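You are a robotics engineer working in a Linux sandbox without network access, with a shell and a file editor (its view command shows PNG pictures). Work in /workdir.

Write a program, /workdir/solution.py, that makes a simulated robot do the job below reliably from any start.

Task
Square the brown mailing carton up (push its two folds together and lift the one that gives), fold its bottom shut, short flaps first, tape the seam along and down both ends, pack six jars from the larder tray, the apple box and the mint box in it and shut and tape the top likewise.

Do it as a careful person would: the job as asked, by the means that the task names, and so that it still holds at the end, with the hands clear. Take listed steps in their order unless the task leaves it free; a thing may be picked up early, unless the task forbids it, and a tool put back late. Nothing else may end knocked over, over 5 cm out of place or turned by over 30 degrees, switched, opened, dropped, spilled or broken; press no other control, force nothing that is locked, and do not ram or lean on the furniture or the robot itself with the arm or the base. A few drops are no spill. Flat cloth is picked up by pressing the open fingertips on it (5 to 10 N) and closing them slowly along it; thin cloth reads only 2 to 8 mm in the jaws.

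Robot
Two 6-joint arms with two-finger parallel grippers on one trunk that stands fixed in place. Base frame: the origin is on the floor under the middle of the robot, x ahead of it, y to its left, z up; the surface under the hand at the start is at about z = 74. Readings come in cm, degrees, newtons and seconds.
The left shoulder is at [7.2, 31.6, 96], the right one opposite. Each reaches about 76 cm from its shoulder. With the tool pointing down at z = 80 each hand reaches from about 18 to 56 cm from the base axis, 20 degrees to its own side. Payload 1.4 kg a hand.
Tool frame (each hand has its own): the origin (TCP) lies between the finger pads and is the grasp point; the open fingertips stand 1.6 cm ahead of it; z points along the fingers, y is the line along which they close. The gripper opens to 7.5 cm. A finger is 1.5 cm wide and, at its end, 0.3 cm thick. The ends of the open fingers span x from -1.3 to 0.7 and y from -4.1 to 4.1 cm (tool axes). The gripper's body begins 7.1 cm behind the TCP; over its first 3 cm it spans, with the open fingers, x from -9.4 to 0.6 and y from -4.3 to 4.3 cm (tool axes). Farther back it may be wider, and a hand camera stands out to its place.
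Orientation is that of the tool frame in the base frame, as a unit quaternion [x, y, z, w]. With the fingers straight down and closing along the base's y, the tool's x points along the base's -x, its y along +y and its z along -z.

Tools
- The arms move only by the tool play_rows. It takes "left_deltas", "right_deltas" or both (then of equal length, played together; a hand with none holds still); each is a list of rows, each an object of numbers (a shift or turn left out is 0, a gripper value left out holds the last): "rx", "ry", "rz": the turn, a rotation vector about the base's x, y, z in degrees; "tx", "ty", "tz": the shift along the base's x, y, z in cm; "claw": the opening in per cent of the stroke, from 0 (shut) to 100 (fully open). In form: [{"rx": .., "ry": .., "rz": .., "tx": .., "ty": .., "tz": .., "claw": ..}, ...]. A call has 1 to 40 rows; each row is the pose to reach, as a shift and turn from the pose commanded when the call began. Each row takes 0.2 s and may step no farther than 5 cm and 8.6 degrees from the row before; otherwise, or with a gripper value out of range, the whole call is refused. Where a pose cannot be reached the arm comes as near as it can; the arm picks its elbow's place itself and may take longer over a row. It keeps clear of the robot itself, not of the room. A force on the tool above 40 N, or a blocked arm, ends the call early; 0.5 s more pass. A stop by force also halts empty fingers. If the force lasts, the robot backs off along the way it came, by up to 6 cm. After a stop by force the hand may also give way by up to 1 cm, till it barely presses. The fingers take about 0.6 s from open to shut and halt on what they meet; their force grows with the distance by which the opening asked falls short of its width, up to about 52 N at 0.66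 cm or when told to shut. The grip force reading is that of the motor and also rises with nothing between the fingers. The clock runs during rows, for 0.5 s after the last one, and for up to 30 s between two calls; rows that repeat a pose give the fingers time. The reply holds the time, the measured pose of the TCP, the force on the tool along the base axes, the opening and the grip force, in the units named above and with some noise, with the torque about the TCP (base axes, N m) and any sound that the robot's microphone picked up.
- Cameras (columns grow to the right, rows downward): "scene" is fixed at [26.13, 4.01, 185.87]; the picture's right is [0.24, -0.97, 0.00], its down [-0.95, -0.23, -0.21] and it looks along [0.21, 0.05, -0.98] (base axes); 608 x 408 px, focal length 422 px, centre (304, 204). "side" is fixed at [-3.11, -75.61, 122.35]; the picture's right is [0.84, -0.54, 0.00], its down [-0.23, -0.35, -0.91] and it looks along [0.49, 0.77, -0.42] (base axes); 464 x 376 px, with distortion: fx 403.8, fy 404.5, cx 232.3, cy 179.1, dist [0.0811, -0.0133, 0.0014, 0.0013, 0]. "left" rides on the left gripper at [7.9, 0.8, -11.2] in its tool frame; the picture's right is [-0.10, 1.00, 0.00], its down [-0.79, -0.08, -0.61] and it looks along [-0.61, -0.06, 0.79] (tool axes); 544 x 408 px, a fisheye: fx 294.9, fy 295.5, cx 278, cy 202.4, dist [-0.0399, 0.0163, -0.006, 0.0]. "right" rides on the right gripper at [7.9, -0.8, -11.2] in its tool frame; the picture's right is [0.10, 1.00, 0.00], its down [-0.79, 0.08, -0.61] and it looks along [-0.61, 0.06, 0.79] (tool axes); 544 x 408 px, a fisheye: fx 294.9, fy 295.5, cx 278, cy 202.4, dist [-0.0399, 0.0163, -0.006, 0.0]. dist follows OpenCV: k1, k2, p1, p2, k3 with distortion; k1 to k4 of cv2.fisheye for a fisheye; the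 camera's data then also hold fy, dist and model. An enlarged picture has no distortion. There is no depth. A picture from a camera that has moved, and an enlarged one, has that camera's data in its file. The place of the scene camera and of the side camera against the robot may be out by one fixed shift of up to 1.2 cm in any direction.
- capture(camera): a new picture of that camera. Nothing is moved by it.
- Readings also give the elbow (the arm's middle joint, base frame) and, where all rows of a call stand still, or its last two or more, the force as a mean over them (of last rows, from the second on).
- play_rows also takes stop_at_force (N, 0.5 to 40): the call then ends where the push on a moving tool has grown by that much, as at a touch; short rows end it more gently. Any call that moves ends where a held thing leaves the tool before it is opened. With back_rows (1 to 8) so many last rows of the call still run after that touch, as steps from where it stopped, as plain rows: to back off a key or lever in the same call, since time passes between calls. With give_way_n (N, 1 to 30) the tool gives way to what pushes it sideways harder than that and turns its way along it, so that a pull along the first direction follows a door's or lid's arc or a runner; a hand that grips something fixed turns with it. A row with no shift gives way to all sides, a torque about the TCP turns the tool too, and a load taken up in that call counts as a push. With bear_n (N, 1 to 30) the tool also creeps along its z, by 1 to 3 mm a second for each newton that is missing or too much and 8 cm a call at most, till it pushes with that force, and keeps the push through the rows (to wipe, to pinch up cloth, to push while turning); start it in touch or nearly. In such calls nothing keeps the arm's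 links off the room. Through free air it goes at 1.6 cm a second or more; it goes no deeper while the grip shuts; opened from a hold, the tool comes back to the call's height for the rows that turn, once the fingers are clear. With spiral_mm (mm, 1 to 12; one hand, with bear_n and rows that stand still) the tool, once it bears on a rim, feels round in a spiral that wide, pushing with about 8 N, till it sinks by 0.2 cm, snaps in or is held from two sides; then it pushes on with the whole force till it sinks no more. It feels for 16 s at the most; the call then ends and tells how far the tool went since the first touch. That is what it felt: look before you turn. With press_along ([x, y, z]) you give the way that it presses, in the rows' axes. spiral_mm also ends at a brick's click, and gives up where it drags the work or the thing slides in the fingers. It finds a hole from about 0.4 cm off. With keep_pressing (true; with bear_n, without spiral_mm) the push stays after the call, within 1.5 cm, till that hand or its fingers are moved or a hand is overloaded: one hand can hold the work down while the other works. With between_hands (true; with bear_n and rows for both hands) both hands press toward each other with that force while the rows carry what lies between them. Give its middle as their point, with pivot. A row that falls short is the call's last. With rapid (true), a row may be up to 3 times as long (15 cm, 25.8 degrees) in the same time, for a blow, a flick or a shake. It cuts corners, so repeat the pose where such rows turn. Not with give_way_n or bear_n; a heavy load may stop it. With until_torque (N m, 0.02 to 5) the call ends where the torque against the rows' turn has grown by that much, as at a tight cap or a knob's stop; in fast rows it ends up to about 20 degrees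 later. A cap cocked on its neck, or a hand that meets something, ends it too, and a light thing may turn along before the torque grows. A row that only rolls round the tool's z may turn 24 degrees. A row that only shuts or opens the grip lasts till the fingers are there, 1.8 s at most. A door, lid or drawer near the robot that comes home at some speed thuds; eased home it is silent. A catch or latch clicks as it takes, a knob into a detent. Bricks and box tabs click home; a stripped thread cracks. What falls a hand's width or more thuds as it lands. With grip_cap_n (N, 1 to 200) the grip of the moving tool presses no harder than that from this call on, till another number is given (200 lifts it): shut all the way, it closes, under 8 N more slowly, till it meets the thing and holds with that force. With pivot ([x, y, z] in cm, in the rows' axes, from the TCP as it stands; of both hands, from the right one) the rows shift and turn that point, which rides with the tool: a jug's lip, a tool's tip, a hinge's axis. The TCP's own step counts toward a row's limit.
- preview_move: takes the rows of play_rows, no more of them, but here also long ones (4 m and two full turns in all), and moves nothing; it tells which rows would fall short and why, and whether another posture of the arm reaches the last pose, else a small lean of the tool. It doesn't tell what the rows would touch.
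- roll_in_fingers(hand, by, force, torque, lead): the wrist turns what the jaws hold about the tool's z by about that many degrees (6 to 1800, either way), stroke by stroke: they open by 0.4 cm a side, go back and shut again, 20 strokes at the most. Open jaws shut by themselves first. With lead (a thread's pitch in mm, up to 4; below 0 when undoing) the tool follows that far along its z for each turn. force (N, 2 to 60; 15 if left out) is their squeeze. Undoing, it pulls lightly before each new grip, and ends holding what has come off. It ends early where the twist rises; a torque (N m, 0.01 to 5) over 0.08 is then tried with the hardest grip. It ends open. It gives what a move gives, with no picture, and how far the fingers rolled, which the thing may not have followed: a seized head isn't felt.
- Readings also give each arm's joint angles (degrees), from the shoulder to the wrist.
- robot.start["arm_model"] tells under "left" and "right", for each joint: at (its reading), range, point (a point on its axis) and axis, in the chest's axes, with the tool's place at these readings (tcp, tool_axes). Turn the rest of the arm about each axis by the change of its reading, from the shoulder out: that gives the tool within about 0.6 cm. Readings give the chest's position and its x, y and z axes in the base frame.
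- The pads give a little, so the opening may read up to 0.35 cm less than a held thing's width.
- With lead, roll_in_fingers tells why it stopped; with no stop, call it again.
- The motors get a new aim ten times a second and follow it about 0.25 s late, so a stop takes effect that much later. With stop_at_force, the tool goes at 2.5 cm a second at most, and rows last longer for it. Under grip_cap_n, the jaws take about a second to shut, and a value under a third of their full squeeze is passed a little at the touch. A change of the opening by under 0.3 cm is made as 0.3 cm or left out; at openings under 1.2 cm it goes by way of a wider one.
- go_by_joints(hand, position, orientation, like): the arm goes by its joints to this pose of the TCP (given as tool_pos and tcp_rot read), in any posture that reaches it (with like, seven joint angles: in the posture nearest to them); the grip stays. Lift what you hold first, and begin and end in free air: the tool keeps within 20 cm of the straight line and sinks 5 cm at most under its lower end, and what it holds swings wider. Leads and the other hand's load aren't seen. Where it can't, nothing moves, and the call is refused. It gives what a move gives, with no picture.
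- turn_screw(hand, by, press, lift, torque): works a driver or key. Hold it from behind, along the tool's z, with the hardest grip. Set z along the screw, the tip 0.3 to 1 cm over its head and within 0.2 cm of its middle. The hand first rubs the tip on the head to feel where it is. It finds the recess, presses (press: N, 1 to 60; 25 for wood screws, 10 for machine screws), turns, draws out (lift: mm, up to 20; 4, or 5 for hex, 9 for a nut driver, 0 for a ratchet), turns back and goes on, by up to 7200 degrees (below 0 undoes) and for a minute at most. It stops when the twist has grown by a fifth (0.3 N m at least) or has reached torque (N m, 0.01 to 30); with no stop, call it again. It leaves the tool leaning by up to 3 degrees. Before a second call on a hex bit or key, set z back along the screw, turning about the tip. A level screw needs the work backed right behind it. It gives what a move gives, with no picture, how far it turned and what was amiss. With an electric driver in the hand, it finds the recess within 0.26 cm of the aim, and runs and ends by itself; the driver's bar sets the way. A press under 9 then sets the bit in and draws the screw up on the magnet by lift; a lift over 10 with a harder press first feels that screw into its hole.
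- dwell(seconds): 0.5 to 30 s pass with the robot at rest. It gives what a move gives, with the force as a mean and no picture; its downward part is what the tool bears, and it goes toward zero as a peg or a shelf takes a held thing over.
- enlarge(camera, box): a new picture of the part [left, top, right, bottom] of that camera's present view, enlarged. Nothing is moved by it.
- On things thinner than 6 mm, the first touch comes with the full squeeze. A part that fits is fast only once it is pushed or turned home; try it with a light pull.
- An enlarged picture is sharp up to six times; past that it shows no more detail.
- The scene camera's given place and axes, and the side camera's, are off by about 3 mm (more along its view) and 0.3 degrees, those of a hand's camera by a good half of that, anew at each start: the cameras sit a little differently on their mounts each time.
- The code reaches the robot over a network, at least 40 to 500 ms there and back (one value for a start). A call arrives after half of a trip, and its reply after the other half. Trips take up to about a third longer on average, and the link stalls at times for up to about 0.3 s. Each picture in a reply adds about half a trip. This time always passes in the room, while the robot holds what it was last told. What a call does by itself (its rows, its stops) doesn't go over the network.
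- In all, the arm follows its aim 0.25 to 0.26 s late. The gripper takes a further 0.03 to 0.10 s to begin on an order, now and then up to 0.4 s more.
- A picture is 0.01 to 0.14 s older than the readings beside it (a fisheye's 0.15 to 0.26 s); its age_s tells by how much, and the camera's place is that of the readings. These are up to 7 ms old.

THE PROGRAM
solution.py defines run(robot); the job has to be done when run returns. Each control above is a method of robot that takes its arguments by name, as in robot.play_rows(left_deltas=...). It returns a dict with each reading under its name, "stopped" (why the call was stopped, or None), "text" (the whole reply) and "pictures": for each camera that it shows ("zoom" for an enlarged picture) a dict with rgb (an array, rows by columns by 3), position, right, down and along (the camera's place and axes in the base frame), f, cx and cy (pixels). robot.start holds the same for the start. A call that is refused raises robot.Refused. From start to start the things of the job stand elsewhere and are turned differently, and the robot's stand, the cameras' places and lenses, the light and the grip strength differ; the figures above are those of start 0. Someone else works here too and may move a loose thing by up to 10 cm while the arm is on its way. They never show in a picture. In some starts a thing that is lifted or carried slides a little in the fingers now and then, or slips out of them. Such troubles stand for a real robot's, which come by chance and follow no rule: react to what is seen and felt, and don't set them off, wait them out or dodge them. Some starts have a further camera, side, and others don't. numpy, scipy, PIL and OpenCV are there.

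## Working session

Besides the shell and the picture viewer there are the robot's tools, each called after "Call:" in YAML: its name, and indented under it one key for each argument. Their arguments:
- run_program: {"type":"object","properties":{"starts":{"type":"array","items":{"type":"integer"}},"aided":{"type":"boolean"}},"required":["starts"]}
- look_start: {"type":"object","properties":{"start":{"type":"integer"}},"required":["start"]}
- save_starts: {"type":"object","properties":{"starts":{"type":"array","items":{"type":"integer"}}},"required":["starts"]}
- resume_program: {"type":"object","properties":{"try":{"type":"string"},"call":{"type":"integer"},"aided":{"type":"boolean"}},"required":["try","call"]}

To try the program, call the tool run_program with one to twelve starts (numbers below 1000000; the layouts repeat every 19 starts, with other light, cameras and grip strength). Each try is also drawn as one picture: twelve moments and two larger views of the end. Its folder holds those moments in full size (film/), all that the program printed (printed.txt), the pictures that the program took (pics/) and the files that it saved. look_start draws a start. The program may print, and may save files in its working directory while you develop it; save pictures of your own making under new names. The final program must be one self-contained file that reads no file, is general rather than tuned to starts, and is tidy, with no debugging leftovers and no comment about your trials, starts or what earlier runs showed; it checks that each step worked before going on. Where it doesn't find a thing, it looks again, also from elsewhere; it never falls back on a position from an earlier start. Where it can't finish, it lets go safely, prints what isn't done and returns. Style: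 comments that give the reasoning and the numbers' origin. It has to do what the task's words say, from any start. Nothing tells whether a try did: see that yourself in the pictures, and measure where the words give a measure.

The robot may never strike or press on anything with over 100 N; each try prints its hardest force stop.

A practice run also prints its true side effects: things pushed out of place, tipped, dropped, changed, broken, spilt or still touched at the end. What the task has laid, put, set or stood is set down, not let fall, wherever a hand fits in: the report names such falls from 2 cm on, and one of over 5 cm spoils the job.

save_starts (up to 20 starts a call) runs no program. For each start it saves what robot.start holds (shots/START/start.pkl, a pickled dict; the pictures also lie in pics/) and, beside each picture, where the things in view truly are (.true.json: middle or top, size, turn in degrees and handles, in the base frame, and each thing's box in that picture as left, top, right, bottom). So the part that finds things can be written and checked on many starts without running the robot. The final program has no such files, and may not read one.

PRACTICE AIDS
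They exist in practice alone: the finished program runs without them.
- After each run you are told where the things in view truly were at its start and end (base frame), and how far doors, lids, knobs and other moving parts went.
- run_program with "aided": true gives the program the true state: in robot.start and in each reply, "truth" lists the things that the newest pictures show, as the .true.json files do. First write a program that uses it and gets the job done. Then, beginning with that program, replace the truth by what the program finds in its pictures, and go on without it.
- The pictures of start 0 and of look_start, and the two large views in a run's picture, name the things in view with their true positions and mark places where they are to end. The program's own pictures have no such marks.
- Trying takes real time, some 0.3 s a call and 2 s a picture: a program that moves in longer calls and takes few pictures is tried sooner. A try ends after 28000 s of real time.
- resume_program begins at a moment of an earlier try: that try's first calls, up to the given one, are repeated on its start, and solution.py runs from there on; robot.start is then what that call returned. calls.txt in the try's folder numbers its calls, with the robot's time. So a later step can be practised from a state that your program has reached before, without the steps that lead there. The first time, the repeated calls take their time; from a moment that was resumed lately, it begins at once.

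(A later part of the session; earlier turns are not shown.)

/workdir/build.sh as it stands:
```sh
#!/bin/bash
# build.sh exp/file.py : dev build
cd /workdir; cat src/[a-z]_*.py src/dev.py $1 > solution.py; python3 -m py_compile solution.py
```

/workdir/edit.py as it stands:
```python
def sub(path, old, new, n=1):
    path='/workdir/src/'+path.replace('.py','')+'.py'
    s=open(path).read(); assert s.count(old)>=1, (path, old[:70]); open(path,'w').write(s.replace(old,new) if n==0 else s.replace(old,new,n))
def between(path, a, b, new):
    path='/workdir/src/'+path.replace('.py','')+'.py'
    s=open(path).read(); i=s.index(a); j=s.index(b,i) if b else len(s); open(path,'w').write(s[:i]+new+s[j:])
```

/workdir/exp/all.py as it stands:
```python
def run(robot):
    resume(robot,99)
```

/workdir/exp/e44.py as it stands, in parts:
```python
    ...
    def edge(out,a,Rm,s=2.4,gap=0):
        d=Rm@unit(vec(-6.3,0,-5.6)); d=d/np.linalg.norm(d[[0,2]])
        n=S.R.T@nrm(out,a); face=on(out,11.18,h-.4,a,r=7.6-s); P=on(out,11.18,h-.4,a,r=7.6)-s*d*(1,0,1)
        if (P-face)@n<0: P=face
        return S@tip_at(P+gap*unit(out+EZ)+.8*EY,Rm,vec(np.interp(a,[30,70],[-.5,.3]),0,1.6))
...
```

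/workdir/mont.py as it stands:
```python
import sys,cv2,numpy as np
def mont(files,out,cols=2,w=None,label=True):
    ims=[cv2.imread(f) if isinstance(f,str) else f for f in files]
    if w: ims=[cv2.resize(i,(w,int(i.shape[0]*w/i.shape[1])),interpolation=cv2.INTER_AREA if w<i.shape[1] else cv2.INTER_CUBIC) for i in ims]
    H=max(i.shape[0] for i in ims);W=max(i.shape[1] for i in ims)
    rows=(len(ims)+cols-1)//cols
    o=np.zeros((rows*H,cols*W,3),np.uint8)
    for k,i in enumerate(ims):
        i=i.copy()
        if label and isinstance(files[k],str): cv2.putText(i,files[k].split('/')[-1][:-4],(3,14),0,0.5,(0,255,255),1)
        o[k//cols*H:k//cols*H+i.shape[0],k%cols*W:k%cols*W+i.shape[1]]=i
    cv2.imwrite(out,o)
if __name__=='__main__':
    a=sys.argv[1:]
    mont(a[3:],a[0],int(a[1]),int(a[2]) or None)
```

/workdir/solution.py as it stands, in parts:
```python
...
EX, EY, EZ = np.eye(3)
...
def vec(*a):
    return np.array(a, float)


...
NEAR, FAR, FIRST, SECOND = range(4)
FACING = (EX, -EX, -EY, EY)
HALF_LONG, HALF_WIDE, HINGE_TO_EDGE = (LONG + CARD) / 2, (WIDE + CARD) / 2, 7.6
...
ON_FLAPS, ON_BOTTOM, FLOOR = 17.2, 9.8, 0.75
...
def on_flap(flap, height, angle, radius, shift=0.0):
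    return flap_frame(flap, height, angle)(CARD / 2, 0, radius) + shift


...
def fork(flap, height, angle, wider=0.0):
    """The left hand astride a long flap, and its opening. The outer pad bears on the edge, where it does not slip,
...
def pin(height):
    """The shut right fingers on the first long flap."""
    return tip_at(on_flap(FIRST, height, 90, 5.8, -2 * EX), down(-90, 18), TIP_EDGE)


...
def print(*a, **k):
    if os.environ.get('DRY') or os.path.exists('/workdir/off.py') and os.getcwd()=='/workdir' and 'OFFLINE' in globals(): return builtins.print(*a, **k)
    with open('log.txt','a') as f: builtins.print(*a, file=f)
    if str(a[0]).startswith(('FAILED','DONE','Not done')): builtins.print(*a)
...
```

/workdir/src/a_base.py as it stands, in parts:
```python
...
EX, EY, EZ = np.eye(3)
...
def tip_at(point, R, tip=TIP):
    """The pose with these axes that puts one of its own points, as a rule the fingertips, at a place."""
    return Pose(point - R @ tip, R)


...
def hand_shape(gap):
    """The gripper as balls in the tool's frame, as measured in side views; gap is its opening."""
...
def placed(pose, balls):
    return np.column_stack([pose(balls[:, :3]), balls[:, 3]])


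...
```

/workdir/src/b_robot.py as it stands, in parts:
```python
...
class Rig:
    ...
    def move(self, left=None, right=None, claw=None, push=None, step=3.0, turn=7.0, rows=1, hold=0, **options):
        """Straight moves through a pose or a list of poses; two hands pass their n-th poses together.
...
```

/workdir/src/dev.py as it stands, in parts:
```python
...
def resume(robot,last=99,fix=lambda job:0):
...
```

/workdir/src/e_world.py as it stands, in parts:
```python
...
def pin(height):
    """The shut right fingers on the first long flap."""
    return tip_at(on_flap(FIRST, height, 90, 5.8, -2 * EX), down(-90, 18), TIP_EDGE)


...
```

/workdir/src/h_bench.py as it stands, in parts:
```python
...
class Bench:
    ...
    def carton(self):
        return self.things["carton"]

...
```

```bash
cd /workdir && cat runs/082_start204/printed.txt | tail -8; sed -n 195,262p src/e_world.py; cat src/dev.py | sed -n 1,140p
```

```text
def drag(side):
    """Shut fingertips on top of the flat carton; leaning, they reach further."""
    return tip_at(vec(-2, 11 * hand_sign(side), 1.0), down(0, 20, -30 * hand_sign(side)))


def left_stop(apart=0.0, rise=0.0):
    """The shut left fingers stand on the bench at the left fold, leaning out so that the wall can rise past them."""
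    return tip_at(vec(-2, FLAT_LONG / 2 + apart, 0.33 + rise), rot(EX, -30) @ down(), LEFT_STOP)


def right_lift(angle, apart=0.0, rise=0.0):
    """The outer right finger's inner face on the right fold, with the short wall raised to this angle."""
    fold = vec(-2, SWING_Y, 0.23 + rise) + rot(EX, -angle) @ vec(0, -WIDE, 0) - apart * EY
    return tip_at(fold, rot(EX, 14 + angle / 6) @ down(), RIGHT_LIFT)


def right_straddle(angle, lean=12, drop=1.45):
    """The right hand astride the upper right corner: one finger beside the short wall, the other on top of the carton."""
    a = math.radians(angle)
    corner = vec(-2, SWING_Y - WIDE * math.cos(a), 0.7 + WIDE * math.sin(a))
    point = corner + vec(0, drop / math.tan(a) - CARD / math.sin(a), -drop)
    return tip_at(point, rot(EY, -22) @ rot(EX, lean) @ down(), RIGHT_LIFT)


def tube(flat, angle):
    """The carton that lay flat there, its bottom flaps toward the robot, with its short walls raised to this angle."""
    middle = vec(FLAT_WIDE / 2, SWING_Y + LONG / 2 - WIDE / 2 * math.cos(math.radians(angle)), WIDE / 2 + CARD)
    return Carton(flat @ Pose(middle, np.column_stack([EY, -EZ, -EX])), ON_FLAPS, skew=angle - 90)


SLANTS = (42, 36, 48, 30, 54)


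def flap_hold(height, slant, bend):
    """The left hand on the upper long flap. It comes in at a slant and bends the flap out, as a level wrist is out of reach."""
    hold = Pose((0.5, -HALF_WIDE, height + 5.9), tool_axes(rot(EY, slant) @ -EZ, EX))
    return hold.turned(EX, bend, vec(0, -HALF_WIDE, height))


def raising(carton, goal, slant):
    """The left hand's way from the carton as it lies or stands to where it is to stand; the carton keeps 2 cm above the bench."""
    tall, start = carton.height + HINGE_TO_EDGE, carton.pose
    middle, hull = vec(0, 0, tall / 2), brick((-11, -7.85, 0), (11, 7.85, tall))
    turn, path = wrap(heading(goal.R[:, 0]) - heading(start.R[:, 0])), []
    for t in np.linspace(0, 1, 13):
        R = rot(EZ, t * turn) @ start.R @ rot(EX, 90 * t * carton.lying)
        pose = tip_at((1 - t) * start(middle) + t * goal(middle), R, middle)
        pose = pose.shifted((TABLE + 2 * min(1, 8 * t) - pose(hull)[:, 2].min()) * EZ)
        path.append(pose @ flap_hold(carton.height, slant, (18 - 8 * t) * carton.lying))
    return path


# Folding, in the carton's frame. The empty carton weighs 1 N and a flap resists with 3 to 4 N, so every
# push on a flap has to point mostly downward, or the carton slides or tips.
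TIP_EDGE = vec(0.3, 0, 1.6)
FORK_X = {FIRST: 8.2, SECOND: 6.5}


def short_fold(flap, height, angle):
    """The nearly level backs of the shut right fingers on a short flap's edge; late in the fold, their tips on its face."""
    R = rot(EX, -14 if flap == FAR else -8) @ down(heading(-FACING[flap]), -30)
    up_the_back = np.interp(angle, [0, 45, 65, 75], [3, 2.4, 2, 0])
    point = on_flap(flap, height, angle, np.interp(angle, [65, 75], [HINGE_TO_EDGE, 5.6]), -0.5 * EY)
    return tip_at(point, R, vec(-0.5, 0, 1.6) + up_the_back * vec(-0.69, 0, -0.72))


def spreading(height):
    """The shut right fingers between the long flaps, 1.6 cm below their edges: in the middle, and against either one."""


# ---- dev helpers
FLUSH=1
import pickle, os, time, sys, io
np.set_printoptions(precision=2, suppress=True, linewidth=200)
NCALL = [0]; LAST = {}
import builtins
def print(*a, **k):
    if os.environ.get('DRY') or os.path.exists('/workdir/off.py') and os.getcwd()=='/workdir' and 'OFFLINE' in globals(): return builtins.print(*a, **k)
    with open('log.txt','a') as f: builtins.print(*a, file=f)
    if str(a[0]).startswith(('FAILED','DONE','Not done')): builtins.print(*a)
_call = Rig.call
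def _counted(self, name, **a):
    r = _call(self, name, **a)
    NCALL[0] += 1
    if r.get('stopped'): print('  [%d] %s STOPPED: %s' % (NCALL[0], name, r['stopped'][:90]))
    if name == 'play_rows':
        for l in r['text'].split('\n'):
            if l.split(':')[0].split('_')[0] not in ('left','right','time','chest position','chest axes') and l.strip() and 'joints allow' not in l and not l.startswith('stop'): print('  [%d] |' % NCALL[0], l[:300])
    if 'truth' in r:
        Rig.truth = r['truth']
        for x in Rig.truth: LAST[x['name']] = x
    if 'time' in r: Rig.time = r['time']
    with open('states.pkl', 'ab') as f: pickle.dump((NCALL[0], _plain(self.arms), Rig.truth), f)
    return r
Rig.call = _counted
Rig.truth = []; Rig.time = 0
_play = Rig.play
def _checked(self, tracks, **o):
    for s, tr in tracks.items():
        rooms = [self.arms[s].room(p, f) for p, c, f in tr]
        if min(rooms) < 0.5:
            k = int(np.argmin(rooms)); print('  [%d] LIMIT %s room %.1f at row %d/%d' % (NCALL[0] + 1, s, rooms[k], k, len(tr)), tr[k][0].p, self.arms[s].joints_for(tr[k][0], tr[k][2]).round(0))
    return _play(self, tracks, **o)
Rig.play = _checked
def show(rig, tag, sides=SIDES):
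    for s in sides:
        a = rig.arms[s]
        print('[%d] %s %s aim' % (NCALL[0], tag, s[0]), a.aim.p.round(1), 'err', a.at.p - a.aim.p, rotvec(a.at.R @ a.aim.R.T).round(1), 'F', a.force.round(0), 'gap', a.gap, 'q', a.q.round(0).astype(int))
def truth(name, t=None):
    return [x for x in (t or Rig.truth) if x['name'] == name]
def tshow(tag=''):
    o = []
    for x in Rig.truth:
        n = x['name'].replace('brown mailing carton', 'C')
        if 'now' in x: o.append('%s=%.0f' % (n[2:].replace(' flap','').replace(' bottom','B').replace(' top','T').replace(' wall','W'), x['now']))
        elif n in ('C', 'red tape gun'): o.append('%s %s yaw %.0f tilt %s' % (n, x['centre'], x['yaw'], x.get('tilt')))
    print('[%d] T %s:' % (NCALL[0], tag), '; '.join(sorted(o)))
def save(name, v):
    cv2.imwrite(name + '.png', cv2.cvtColor(v.rgb if isinstance(v, View) else v, cv2.COLOR_RGB2BGR))
NSNAP = [0]
def snap(rig, p, half=22, cams=('scene', 'side'), tag=''):
    for cam in cams:
        if cam in SIDES: z = rig.look(cam)
        elif cam == 'scene': z = rig.close_up(np.array(p, float), half)
        else:
            v = getattr(rig, 'sideview', None)
            if v is None: continue
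            c = v.pixel(p); h = half * v.f[0] / np.linalg.norm(v.pose.p - p)
            H, W = v.rgb.shape[:2]
            hw, hh = min(h * W / H, W / 2), min(h, H / 2)
            c = np.clip(c, [hw, hh], [W - hw, H - hh])
            z = rig.zoom(cam, [c[0] - hw, c[1] - hh, c[0] + hw, c[1] + hh])
        save('s%02d_%s_%s' % (NSNAP[0], tag, cam), z); NSNAP[0] += 1
    tshow(tag)
def _plain(o):
    if isinstance(o, (Pose, View, Arm, ArmModel, Rig, Job)) or type(o).__module__ == Pose.__module__ and hasattr(o, '__dict__') and not isinstance(o, type):
        return ('__obj__', type(o).__name__, {k: _plain(v) for k, v in o.__dict__.items() if k not in ('robot', 'left', 'right') or not isinstance(o, Rig)})
    if isinstance(o, dict): return {k: _plain(v) for k, v in o.items()}
    if isinstance(o, list): return [_plain(v) for v in o]
    if isinstance(o, tuple): return tuple(_plain(v) for v in o)
    return o
def _live(o):
    if isinstance(o, tuple) and len(o) == 3 and isinstance(o[0], str) and o[0] == '__obj__':
        c = globals()[o[1]]; x = c.__new__(c); x.__dict__.update({k: _live(v) for k, v in o[2].items()}); return x
    if isinstance(o, dict): return {k: _live(v) for k, v in o.items()}
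    if isinstance(o, list): return [_live(v) for v in o]
    if isinstance(o, tuple): return tuple(_live(v) for v in o)
    return o
def checkpoint(job, name):
    job.rig.call('dwell', seconds=0.5)
    job.truth_ = Rig.truth
    pickle.dump((NCALL[0], _plain(job)), open('ck_%s.pkl' % name, 'wb'))
    print('CHECKPOINT', name, 'call', NCALL[0], 'time', Rig.time)
def begin(robot, run=None, name=None, at=None):
    if run is None:
        job = Job(robot)
        if 'side' in robot.start['pictures']: job.rig.sideview = View(robot.start['pictures']['side'])
        return job
    NCALL[0], o = pickle.load(open('/workdir/runs/%s/ck_%s.pkl' % (run, name), 'rb'))
    job = _live(o); rig = job.rig
    rig.robot = robot; rig.left, rig.right = rig.arms['left'], rig.arms['right']
    for a in rig.arms.values():
        a.__dict__.setdefault('adrift',True); a.__dict__.setdefault('held',np.zeros((0,4)))
        if not hasattr(a,'push'): a.load, a.contact, a.push, a.lag = (np.zeros(3), 0.0), TIP, np.zeros(3), np.zeros(6)
    if not hasattr(rig,'obstacles'): rig.obstacles={"bench": Block(Pose((50, 0, TABLE - 20)), (200, 300, 40)),"stand": Block(Pose((0, 0, 80)), (32, 86, 8))}
    rig.obstacles=job.things
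    rig.obstacles.update(stand=Block(Pose((0, 0, 80)), (32, 86, 8)),trunk=Block(Pose((-11, 0, 110)), (20, 32, 60)))
    Rig.truth = getattr(job, 'truth_', None) or robot.start.get('truth', [])
    if at:
        with open('/workdir/runs/%s/states.pkl' % at[0], 'rb') as f:
            while NCALL[0] != at[1] or f.tell() == 0: NCALL[0], arms, Rig.truth = pickle.load(f)
        rig.arms = _live(arms); rig.left, rig.right = rig.arms['left'], rig.arms['right']
    for x in Rig.truth: LAST[x['name']] = x
    return job
def jacobian(side, q):
    T0 = arm_frames(side, q)[-1]; J = np.zeros((6, 6))
    for k in range(6):
        d = np.zeros(6); d[k] = 0.01; T = arm_frames(side, q + d)[-1]
        J[:, k] = np.r_[(T.p - T0.p) / 100, np.radians(rotvec(T.R @ T0.R.T))] / math.radians(0.01)
    return J

def tframe():
    t = truth('brown mailing carton inside')[0]
    return place(t['top'][0], t['top'][1], t['yaw'] + 90) @ Pose((4.2, -7.5, 0))
def theta():
    w = [x['now'] if 'back' not in x['name'] else 180 - x['now'] for x in Rig.truth if 'wall' in x['name']]
    return round(w[0], 1) if w else None
def tbox(T=None):
    """true frame of the carton: origin at the middle of the front wall's inner face; x to the top flaps, y to the left fold"""
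    P = tparts(T)
    if '' not in P:
        for n, s in (('front bottom flap', 1), ('front top flap', -1)):
            if n in P: return place(*P[n]['pivot'][:2], wrap(heading(P[n]['axis']) + 90, 180)) @ Pose((4.8 * s, 0, 0))
        for n, s in (('back bottom flap', 1), ('back top flap', -1)):
            if n in P and P[n]['pivot'][2] < 76: return place(*P[n]['pivot'][:2], wrap(heading(P[n]['axis']) + 90, 180)) @ Pose((4.8 * s, 15.1, 0))
    t = P.get('') or LAST['brown mailing carton']
    return place(t['centre'][0], t['centre'][1], t['yaw'] + 90)
def tgun():
    t = LAST.get('red tape gun') or dict(centre=[53.1,-31.4,76.9], yaw=15.0)
    return place(t['centre'][0], t['centre'][1], t['yaw'], t['centre'][2]) @ Pose((-2.33, -1.62, 0))
def wrench(arm):
    """outside force and torque (about TCP, base axes) from the motors' lag"""
    return np.linalg.solve(jacobian(arm.side, arm.q).T, -arm.lag / ArmModel.SOFT)
def tall(*words):
    for x in Rig.truth:
        if any(w in x['name'] for w in words): print('   ', {k: v for k, v in x.items() if k != 'box'})
def tstand():
    """true frame of the standing carton: on the table, x = long axis toward near-left"""
```

```bash
cd /workdir && cat runs/082_start204/log.txt | tail -14 | cut -c1-260; ./build.sh exp/all.py; cat > /tmp/fk.py <<'E'
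import sys; sys.path.insert(0,'/workdir')
exec(open('/workdir/solution.py').read())
import builtins; print=builtins.print
H=ON_BOTTOM
print(FACING, FIRST, SECOND, HINGE_TO_EDGE, HALF_WIDE, H)
for a in (0,20,40,46,52,57,62,67,72,77,82,90):
    p,g=fork(SECOND,H,a)
    out=FACING[SECOND]; s=np.sign(out@p.R[:,1])
    o=p(vec(0.5,s*g/2,1.6)); i=p(vec(0.5,-s*g/2,1.6)); i2=p(vec(-0.7,-s*g/2,1.6)); e=on_flap(SECOND,H,a,HINGE_TO_EDGE,0*EX)
    print(a,'gap %.1f'%g,'outer',(o-vec(0,0,H)).round(1),'inner',(i-vec(0,0,H)).round(1),(i2-vec(0,0,H)).round(1),'edge',(e-vec(0,0,H)).round(1),'z',p.R[:,2].round(2))
E
OMP_NUM_THREADS=1 python3 /tmp/fk.py; grep -h "level second" runs/07[37]_*/log.txt runs/081*/log.txt | cut -c1-80 | awk '{printf "%s %s | ", $(NF-1), $NF} END {print ""}'
```

```text
[439] 959s C U at (40.2 -0.7 134) moved [ 0.1 -0.   0. ] -1 s 11/0.20 A [90, 90, 90, 0] sk 0 | err [-0.4  0.7] -1 A [90, 90, 90, -1] sk 1 bad 0.1
[441] 963s level first -0.63 1.39
[445] 968s C U at (40.2 -0.6 135) moved [ 0.1 -0.1  0. ] 2 s 9/0.17 A [90, 90, 90, 0] sk 0 | err [-0.4  0.8] 1 A [90, 90, 90, -1] sk 1 bad 0.1
[449] 977s C U at (40.2 -0.6 135) moved [0. 0. 0.] -1 s 10/0.19 A [90, 90, 90, 48] sk 0 | err [-0.4  0.8] -0 A [90, 90, 90, 46] sk 1 bad 0.0
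52 at [ 6.5  2.7 12.8] err [ 0.5  0.7 -0.5] rot [ 1. -1. -1.] F [-0.  2.  7.] gap 2.25 arms 5.0
[452] T 52: C [46.0, 4.1, 79.0] yaw -45 tilt 90; backT=46; backW=91; frontT=90; leftT=90; leftW=89; rightT=90
row2 at [ 6.5  1.6 12.1] err [ 0.4  0.9 -0.3] rot [ 2. -1. -2.] F [-1.  2.  4.] gap 2.7 arms 5.1
[456] T row2: C [46.0, 4.1, 79.0] yaw -45 tilt 90; backT=57; backW=91; frontT=90; leftT=90; leftW=89; rightT=90
row4 at [ 6.4  1.1 11.9] err [0.3 1.3 0.1] rot [ 4. -0. -3.] F [ 4. -0. 12.] gap 4.08 arms 4.7
[460] T row4: C [46.0, 4.1, 79.0] yaw -45 tilt 90; backT=60; backW=91; frontT=90; leftT=90; leftW=89; rightT=90
row6 at [ 5.9  1.4 11.9] err [-0.2  1.8  0.6] rot [ 5.  1. -3.] F [ 6.  1. 14.] gap 4.74 arms 4.7
[464] T row6: C [46.0, 4.1, 79.0] yaw -45 tilt 90; backT=60; backW=91; frontT=90; leftT=90; leftW=89; rightT=90
row8 at [ 5.3  1.9 11.9] err [-0.8  2.3  1.2] rot [ 6.  3. -4.] F [ 8.  2. 17.] gap 4.74 arms 4.4
[468] T row8: C [46.0, 4.1, 79.0] yaw -45 tilt 90; backT=60; backW=91; frontT=90; leftT=90; leftW=89; rightT=90
(array([1., 0., 0.]), array([-1., -0., -0.]), array([-0., -1., -0.]), array([0., 1., 0.])) 2 3 7.6 7.675 9.8
0 gap 3.6 outer [6.5 9.2 6.4] inner [6.5 6.9 3.7] [5.9 6.1 4.3] edge [0.  7.8 7.6] z [-0.85  0.41 -0.34]
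20 gap 2.6 outer [6.5 6.5 6.1] inner [6.5 4.9 4.1] [5.9 4.1 4.8] edge [0.  5.2 7.2] z [-0.85  0.41 -0.34]
40 gap 2.0 outer [6.5 4.1 4.9] inner [6.5 2.9 3.4] [5.9 2.1 4. ] edge [0.  2.9 5.9] z [-0.85  0.41 -0.34]
46 gap 2.0 outer [6.5 3.6 4.4] inner [6.5 2.3 2.8] [5.9 1.5 3.5] edge [0.  2.3 5.4] z [-0.85  0.41 -0.34]
52 gap 2.0 outer [6.5 3.1 3.8] inner [6.5 1.8 2.3] [5.9 1.  3. ] edge [0.  1.8 4.8] z [-0.85  0.41 -0.34]
57 gap 2.7 outer [6.5 2.7 3.4] inner [6.5 0.8 1.6] [5.9 0.1 2.3] edge [0.  1.4 4.3] z [-0.85  0.36 -0.39]
62 gap 3.4 outer [6.5 2.5 3. ] inner [ 6.5 -0.3  1. ] [ 5.9 -0.9  1.8] edge [0.  1.  3.7] z [-0.85  0.31 -0.43]
67 gap 4.1 outer [6.5 2.3 2.5] inner [ 6.5 -1.4  0.7] [ 5.9 -1.8  1.6] edge [0.  0.7 3.1] z [-0.85  0.23 -0.48]
72 gap 4.8 outer [6.5 2.2 2. ] inner [ 6.5 -2.4  0.6] [ 5.9 -2.7  1.6] edge [0.  0.5 2.5] z [-0.85  0.15 -0.51]
77 gap 4.8 outer [6.5 2.1 1.5] inner [ 6.5 -2.6  0.6] [ 5.9 -2.8  1.6] edge [0.  0.3 1.9] z [-0.85  0.1  -0.52]
82 gap 4.8 outer [6.5 2.1 1. ] inner [ 6.5 -2.7  0.5] [ 5.9 -2.8  1.6] edge [0.  0.2 1.2] z [-0.85  0.05 -0.53]
90 gap 4.8 outer [6.5 2.  0.2] inner [ 6.5 -2.8  0.2] [ 5.9 -2.8  1.2] edge [0.  0.1 0.2] z [-0.85  0.   -0.53]
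second -0.78 | second -0.47 | second -0.75 | second -1.07 | second -0.75 | second -0.47 | second -0.28 | second -0.4 | second -0.8 | second -0.75 | second -1.15 | second -1.4 | second -0.55 | second -0.35 | second -0.6 | second -0.48 | second -0.41 | second -0.17 | second -0.42 | -0.77 -0.07 | -0.67 0.04 | -1.03 0.14 | -0.86 0.32 | -0.81 -0.18 | -0.64 -0.17 | -0.49 -0.18 | -0.42 -0.36 | -0.85 0.0 | -0.73 0.01 | -0.69 -0.07 | -0.52 0.22 | -0.92 0.01 | -0.79 0.24 | -0.78 0.51 | -1.18 0.1 | 2.91 3.87 | -1.15 0.32 | -0.99 0.29 | -0.85 0.69 | -0.68 0.09 | -0.66 -0.03 | -0.56 0.35 | -0.51 0.97 | 
```

```bash
cd /workdir && ls runs/082_start204/*.png | head -30; python3 mont.py v.png 3 600 runs/082_start204/s0[3-8]*.png runs/082_start204/s1[2-4]*.png
```

```text
runs/082_start204/film.png
runs/082_start204/s00_52_side.png
runs/082_start204/s01_52_left.png
runs/082_start204/s02_52_scene.png
runs/082_start204/s03_row2_side.png
runs/082_start204/s04_row2_left.png
runs/082_start204/s05_row2_scene.png
runs/082_start204/s06_row4_side.png
runs/082_start204/s07_row4_left.png
runs/082_start204/s08_row4_scene.png
runs/082_start204/s09_row6_side.png
runs/082_start204/s10_row6_left.png
runs/082_start204/s11_row6_scene.png
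runs/082_start204/s12_row8_side.png
runs/082_start204/s13_row8_left.png
runs/082_start204/s14_row8_scene.png
runs/082_start204/see410.png
runs/082_start204/see413.png
runs/082_start204/see418.png
runs/082_start204/see420.png
runs/082_start204/see425.png
runs/082_start204/see427.png
runs/082_start204/see431.png
runs/082_start204/see436.png
runs/082_start204/see439.png
runs/082_start204/see445.png
runs/082_start204/see449.png
```

View /workdir/v.png

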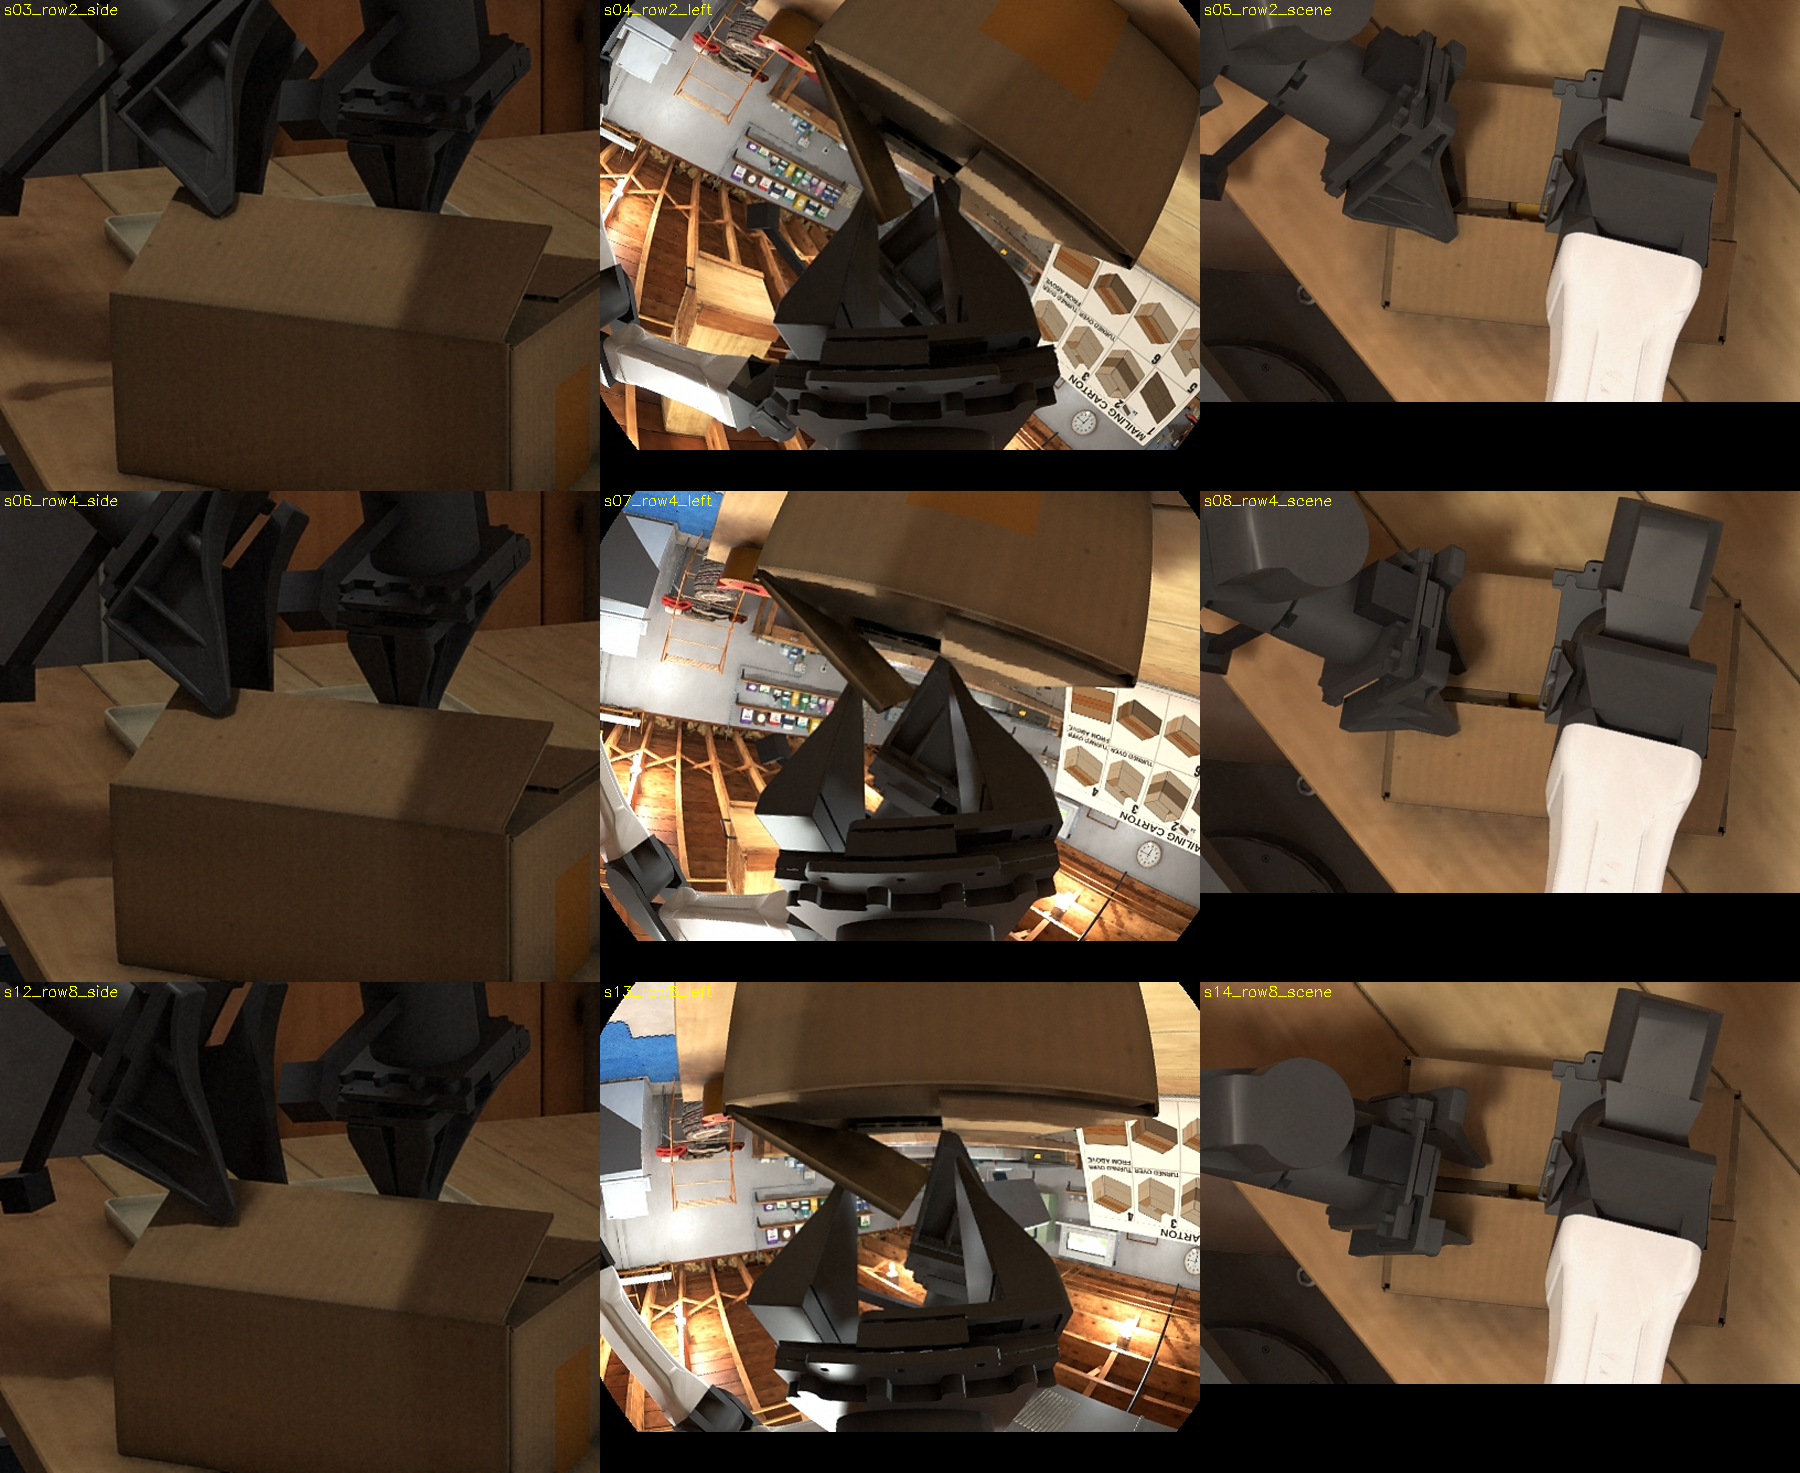

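```bash
cd /workdir && grep -H "level first" runs/08*/log.txt runs/079*/log.txt | cut -c6-90; cat > /tmp/fk.py <<'E'
import sys; sys.path.insert(0,'/workdir')
exec(open('/workdir/solution.py').read())
import builtins; print=builtins.print
H=ON_BOTTOM
p=pin(H); print(p.p-vec(0,0,H),p.R.round(2))
b=placed(p,hand_shape(0.0))
for z in (0,1,2,3,4,5,6,7):
    m=abs(b[:,2]-H-z)<b[:,3]
    print(z,[(b[m,1]+np.sqrt(b[m,3]**2-(b[m,2]-H-z)**2)).max().round(1)] if m.any() else None, 'edge y',round(7.8-math.sqrt(max(7.6**2-z*z,0)),1))
E
OMP_NUM_THREADS=1 python3 /tmp/fk.py; grep -n "def down" -A8 src/a_base.py; grep -n "def hand_shape" -A22 src/a_base.py; grep -n "pin(" src/*.py
```

```text
081_start204/log.txt:[140] 297s level first -0.55 0.81
081_start204/log.txt:[441] 965s level first -0.65 1.52
081_start204/log.txt:[470] 1029s level first -1.33 3.29
081_start204/log.txt:[498] 1090s level first -0.69 1.37
081_start208/log.txt:[134] 260s level first -0.05 0.26
081_start208/log.txt:[392] 787s level first 0.07 0.92
081_start214/log.txt:[150] 312s level first 0.02 0.18
081_start214/log.txt:[443] 959s level first 0.08 0.82
081_start217/log.txt:[140] 294s level first -0.12 0.3
081_start217/log.txt:[398] 846s level first -0.22 0.96
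082_start204/log.txt:[441] 963s level first -0.63 1.39
[-2.   -1.67  1.79] [[-0.    1.    0.  ]
 [ 0.95  0.   -0.31]
 [-0.31 -0.   -0.95]]
0 None edge y 0.2
1 [np.float64(-1.3)] edge y 0.3
2 [np.float64(-1.0)] edge y 0.5
3 [np.float64(-0.6)] edge y 0.8
4 [np.float64(-0.4)] edge y 1.3
5 [np.float64(-0.1)] edge y 2.1
6 [np.float64(0.1)] edge y 3.1
7 [np.float64(0.6)] edge y 4.8
121:def down(yaw=0.0, lean=0.0, toward=None):
122-    """Fingers down, the camera behind them as seen along the heading yaw; lean tips them toward that or another heading."""
123-    return rot(level(90 + (yaw if toward is None else toward)), -lean) @ rot(EZ, yaw) @ np.diag([-1.0, 1.0, -1.0])
124-
125-
126-# ---------------------------------------------------------------- kinematics
127-# Link lengths as robot.start["arm_model"] gives them with the arm turned to its zero posture.
128-SHOULDER_Z, SHOULDER_OUT, UPPER = 96.0, 2.0, 26.4
129-FORE, FORE_BEND = math.hypot(24.5, 6.0), math.degrees(math.atan2(6.0, 24.5))
210:def hand_shape(gap):
211-    """The gripper as balls in the tool's frame, as measured in side views; gap is its opening."""
212-    parts = [chain((-4.4, 0, -10), (-4.4, 0, -15), 2.9), chain((-4.4, 0, -17), (-4.4, 0, -17), 4.2),
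213-             chain((-1.6, 0, -13.1), (7, 0, -13.1), 0.9), chain((8.5, -1, -12.6), (8.5, 1, -12.6), 1.6)]
214-    for s in (-1, 1):
215-        for z, back, thick in ((1.5, -0.5, 0.2), (0.7, -1.3, 0.35), (-0.3, -2.2, 0.5), (-1.5, -3.4, 0.8),
216-                               (-2.8, -4.9, 1.25), (-4.0, -6.4, 1.7)):
217-            y, r = s * (gap + thick) / 2, thick / 2
218-            parts.append(chain((0.6 - r, y, z), (back + r, y, z), r))
219-        parts.append(chain((-8.5, s * (gap / 2 + 1.15), -5.9), (-0.6, s * (gap / 2 + 1.15), -5.9), 1.15))
220-        parts += [chain((-8.5, s * y, -8.0), (-0.3, s * y, -8.0), 0.9) for y in (1.1, 3.4)]
221-    return np.vstack(parts)
222-
223-
224-def arm_shape(side, pose):
225-    """The links from the shoulder to the wrist as balls, as measured in pictures; the forearm is cranked at the elbow."""
226-    q = solve_arm(side, pose)[0]
227-    shoulder, elbow, pitch, centre, _ = arm_frames(side, q)
228-    across = level(90 - hand_sign(side) * q[0])
229-    crank = pitch - 19 * rot(across, FORE_BEND) @ unit(pitch - elbow)
230-    motor = np.cross(unit(centre - pitch), across)
231-    return np.vstack([chain(shoulder, elbow, 3.6), chain(crank, pitch, 3.5), chain(pitch, centre + 3 * motor, 3.4),
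232-                      chain(centre + 3 * motor, centre + 6 * motor, 3.4)]
src/e_world.py:288:def pin(height):
src/f_plan.py:58:    holds += [("right", bar(height, 0), 0), ("right", bar(height, 6), 0), ("right", pin(height), 0)]
src/i_job.py:367:        rig.move(right=self.carton.pose @ pin(height).shifted(1.5 * EZ), step=2)
src/i_job.py:368:        rig.move(right=self.carton.pose @ pin(height), push=-14 * EZ, step=0.5)
src/i_job.py:376:        rig.move(right=self.carton.pose @ pin(height).shifted(4 * EZ), push=0, step=1.2)
```

```bash
cd /workdir && cat > /tmp/e.py <<'E'
exec(open('/workdir/edit.py').read())
sub('e_world','''    """The shut right fingers on the first long flap."""
    return tip_at(on_flap(FIRST, height, 90, 5.8, -2 * EX)''','''    """The shut right fingers on the first long flap, 2 cm clear of the arc of the second one's edge."""
    return tip_at(on_flap(FIRST, height, 90, 5.0, -2 * EX)''')
sub('i_job','''        rig.move(right=self.carton.pose @ pin(height), push=-14 * EZ, step=0.5)
''','''        rig.move(right=self.carton.pose @ pin(height), push=-3 * EZ, step=0.5)
        rig.move(right=right.aim, push=-14 * EZ, rows=3)
''')
E
python3 /tmp/e.py; cat > exp/x.py <<'E'
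def run(robot):
    resume(robot,16)
E
sed -n 140,274p src/dev.py | grep -n "def resume" -A32; ./build.sh exp/x.py
```

```text
128:def resume(robot,last=99,fix=lambda job:0):
129-    try:
130-        if robot.start['time']<1: return stages(robot,0,last)
131-        run,k=find_ck(robot); return stages(robot,k+1,last,run,fix)
132-    except Exception as e:
133-        if DRY: raise
134-        import traceback; print(traceback.format_exc()); print('FAILED crash',repr(e))
135-
```

Call:
resume_program:
  try: "081_start204"
  call: 408

```text
start 204: the program ran to its end; ended at 986 s after 46 calls; force stops 0; side effects: pc carton back top is still touched; pc carton front top is still touched; picture: runs/083_start204/film.png
truly, at the start (base frame, cm): jar middle [49.5, 45.7, 77.7], turned -81.0 degrees; brown mailing carton inside top [43.8, 17.5, 81.8], turned -90.0 degrees; jar middle [41.6, 37.3, 77.7], turned -90.0 degrees; jar middle [49.5, 37.3, 77.7], turned -99.0 degrees; jar middle [57.4, 45.7, 77.7], turned -90.0 degrees; jar middle [57.4, 37.3, 77.7], turned -81.0 degrees; jar middle [41.6, 45.7, 77.7], turned -99.0 degrees; apple box middle [45.5, -33.0, 77.6], turned -90.0 degrees; mint box middle [56.5, -33.0, 77.6], turned -90.0 degrees; brown mailing carton back bottom flap middle [39.4, 2.5, 75.1], turned to 0.0 degrees (shut 90.0, open 0.0); brown mailing carton right bottom flap middle [39.8, -1.0, 74.4], turned to -0.0 degrees (shut 90.0, open 0.0); brown mailing carton front bottom flap middle [39.4, 17.5, 74.2], turned to 0.0 degrees (shut 90.0, open 0.0); brown mailing carton back wall middle [48.1, 2.5, 75.1], turned to 178.0 degrees (shut 90.0, open 0.0); brown mailing carton left bottom flap middle [39.8, 21.0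, 74.8], turned to 0.0 degrees (shut 90.0, open 0.0); brown mailing carton right wall middle [48.0, -1.0, 74.4], turned to 2.0 degrees (shut 90.0, open 0.0); brown mailing carton left wall middle [48.1, 21.0, 74.8], turned to 2.0 degrees (shut 90.0, open 0.0)
truly, at the end (base frame, cm): brown mailing carton middle [46.0, 4.0, 79.0], turned -45.0 degrees; jar middle [40.5, 5.1, 78.0], turned -98.0 degrees; jar middle [40.0, -0.5, 77.6], turned -138.0 degrees; jar middle [45.1, 1.1, 77.8], turned -126.0 degrees; apple box middle [47.9, -4.7, 78.3], turned -42.0 degrees; mint box middle [43.1, -9.3, 78.3], turned -96.0 degrees; brown mailing carton left top flap middle [35.4, 3.8, 83.4], turned to 90.0 degrees (shut 90.0, open 0.0); brown mailing carton left wall middle [32.7, 6.5, 79.0], turned to 89.2 degrees (shut 90.0, open 0.0); brown mailing carton front top flap middle [43.3, 1.4, 83.8], turned to 90.3 degrees (shut 90.0, open 0.0); brown mailing carton right top flap middle [45.8, -6.7, 83.4], turned to 90.0 degrees (shut 90.0, open 0.0); brown mailing carton back top flap middle [37.9, -4.2, 83.8], turned to 90.3 degrees (shut 90.0, open 0.0); brown mailing carton back wall middle [35.2, -6.9, 79.0], turned to 90.8 degrees (shut 90.0, open 0.0); brown mailing carton right wall middle [48.5, -9.4, 79.0], turned to 89.2 degrees (shut 90.0, open 0.0); brown mailing carton back bottom flap middle [37.9, -4.2, 74.2], turned to 90.0 degrees (shut 90.0, open 0.0); red tape gun middle [32.2, -39.0, 76.9], turned 69.0 degrees; larder tray middle [49.5, 41.5, 74.7], turned -90.0 degrees
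truly, parts that move: brown mailing carton back bottom flap turns from 90 (shut) to 0 (open) degrees: 0 at the start, 0 to 90.1 on the way, 90 at the end; brown mailing carton right bottom flap turns from 90 (shut) to 0 (open) degrees: -0 at the start, -0 to 89.8 on the way, 89.7 at the end; brown mailing carton front bottom flap turns from 90 (shut) to 0 (open) degrees: 0 at the start, 0 to 90.1 on the way, 90 at the end; brown mailing carton back wall turns from 90 (shut) to 0 (open) degrees: 178 at the start, 90.8 to 178 on the way, 90.8 at the end; brown mailing carton left bottom flap turns from 90 (shut) to 0 (open) degrees: 0 at the start, 0 to 89.7 on the way, 89.7 at the end; brown mailing carton right wall turns from 90 (shut) to 0 (open) degrees: 2 at the start, 2 to 89.2 on the way, 89.2 at the end; brown mailing carton left wall turns from 90 (shut) to 0 (open) degrees: 2 at the start, 2 to 89.2 on the way, 89.2 at the end; brown mailing carton back top flap turns from 90 (shut) to 0 (open) degrees: 0 at the start, -1.4 to 90.3 on the way, 90.3 at the end
DONE up to 16
```

```bash
cd /workdir && grep -E "level|MISHAP" runs/083*/log.txt
./build.sh exp/all.py; grep -n "\.note(" src/[a-i]_*.py | cut -c1-170; grep -n "def note" -A4 src/*.py; head -30 src/a_base.py
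```

```text
[442] 963s level first -0.57 0.62
[453] 984s level second -1.2 0.21
src/c_things.py:229:        Bench.note(None, "askew", round(score(pose)), pose(HUB).round(1), pose.R[2].round(2))
src/c_things.py:242:    Bench.note(None, "hub", shift, float(scores.max()))
src/g_strip.py:40:        Bench.note(self, "roller", self.stop[:2], self.miss())
src/h_bench.py:102:        self.note("fits", thing.name, [(round(float(s), 2), p(thing.middle).round(1).tolist()) for s, p in fits[:6]])
src/h_bench.py:265:        self.note("shift", thing.name, len(now), direct, margin, move and (move[1][0], move[0](thing.middle).round(1), move[0].R[2].round(1)))
src/h_bench.py:309:        self.note("drag", side, top, shift, first.R[:, 2], margin)
src/h_bench.py:329:            self.note("right gun", gun.pose(HUB), gun.pose.R[2], handy)
src/i_job.py:56:        self.note("margins", a, b, c, d, e)
src/i_job.py:89:            self.note("fit", view, fit)
src/i_job.py:188:            self.note("shrunk", rise, span, shrunk)
src/i_job.py:295:            self.note("short", flap, arm.at.p[2] - arm.aim.p[2])
src/i_job.py:385:        self.note("level", which, miss[2], miss @ self.carton.pose.R[:, 1])
src/i_job.py:426:        self.note("strip", whole, strip.harder)
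src/i_job.py:522:            self.note("blocked", frame.inv()(arm.at.p) - hold.p)
src/i_job.py:534:        self.note("packed", thing.name, found and frame.inv()(found.p) - frame.inv()(thing.pose.p))
src/i_job.py:600:                self.note("MISHAP", mishap)
import collections
import contextlib
import functools
import itertools
import math
import re

import cv2
import numpy as np
from scipy import ndimage, optimize, spatial
from scipy.spatial.transform import Rotation

TABLE = 74.0
EX, EY, EZ = np.eye(3)
SIDES = ("left", "right")

# The carton, outside: long and short walls, their height, and the flaps (half a short wall).
LONG, WIDE, DEEP, FLAP, CARD = 22.0, 15.0, 9.6, 7.5, 0.35
FLAT_LONG, FLAT_WIDE = LONG + WIDE + 0.1, DEEP + 2 * FLAP + 0.2

TAPE_WIDTH = 4.8
STROKE = 7.5                      # the gripper's widest opening
TIP = np.array([-0.3, 0, 1.6])    # middle of the shut fingertips in the tool's frame


class Failed(Exception):
    """A step did not work, or was broken off by something unforeseen."""


# ------------------------------------------------------------------ geometry
```

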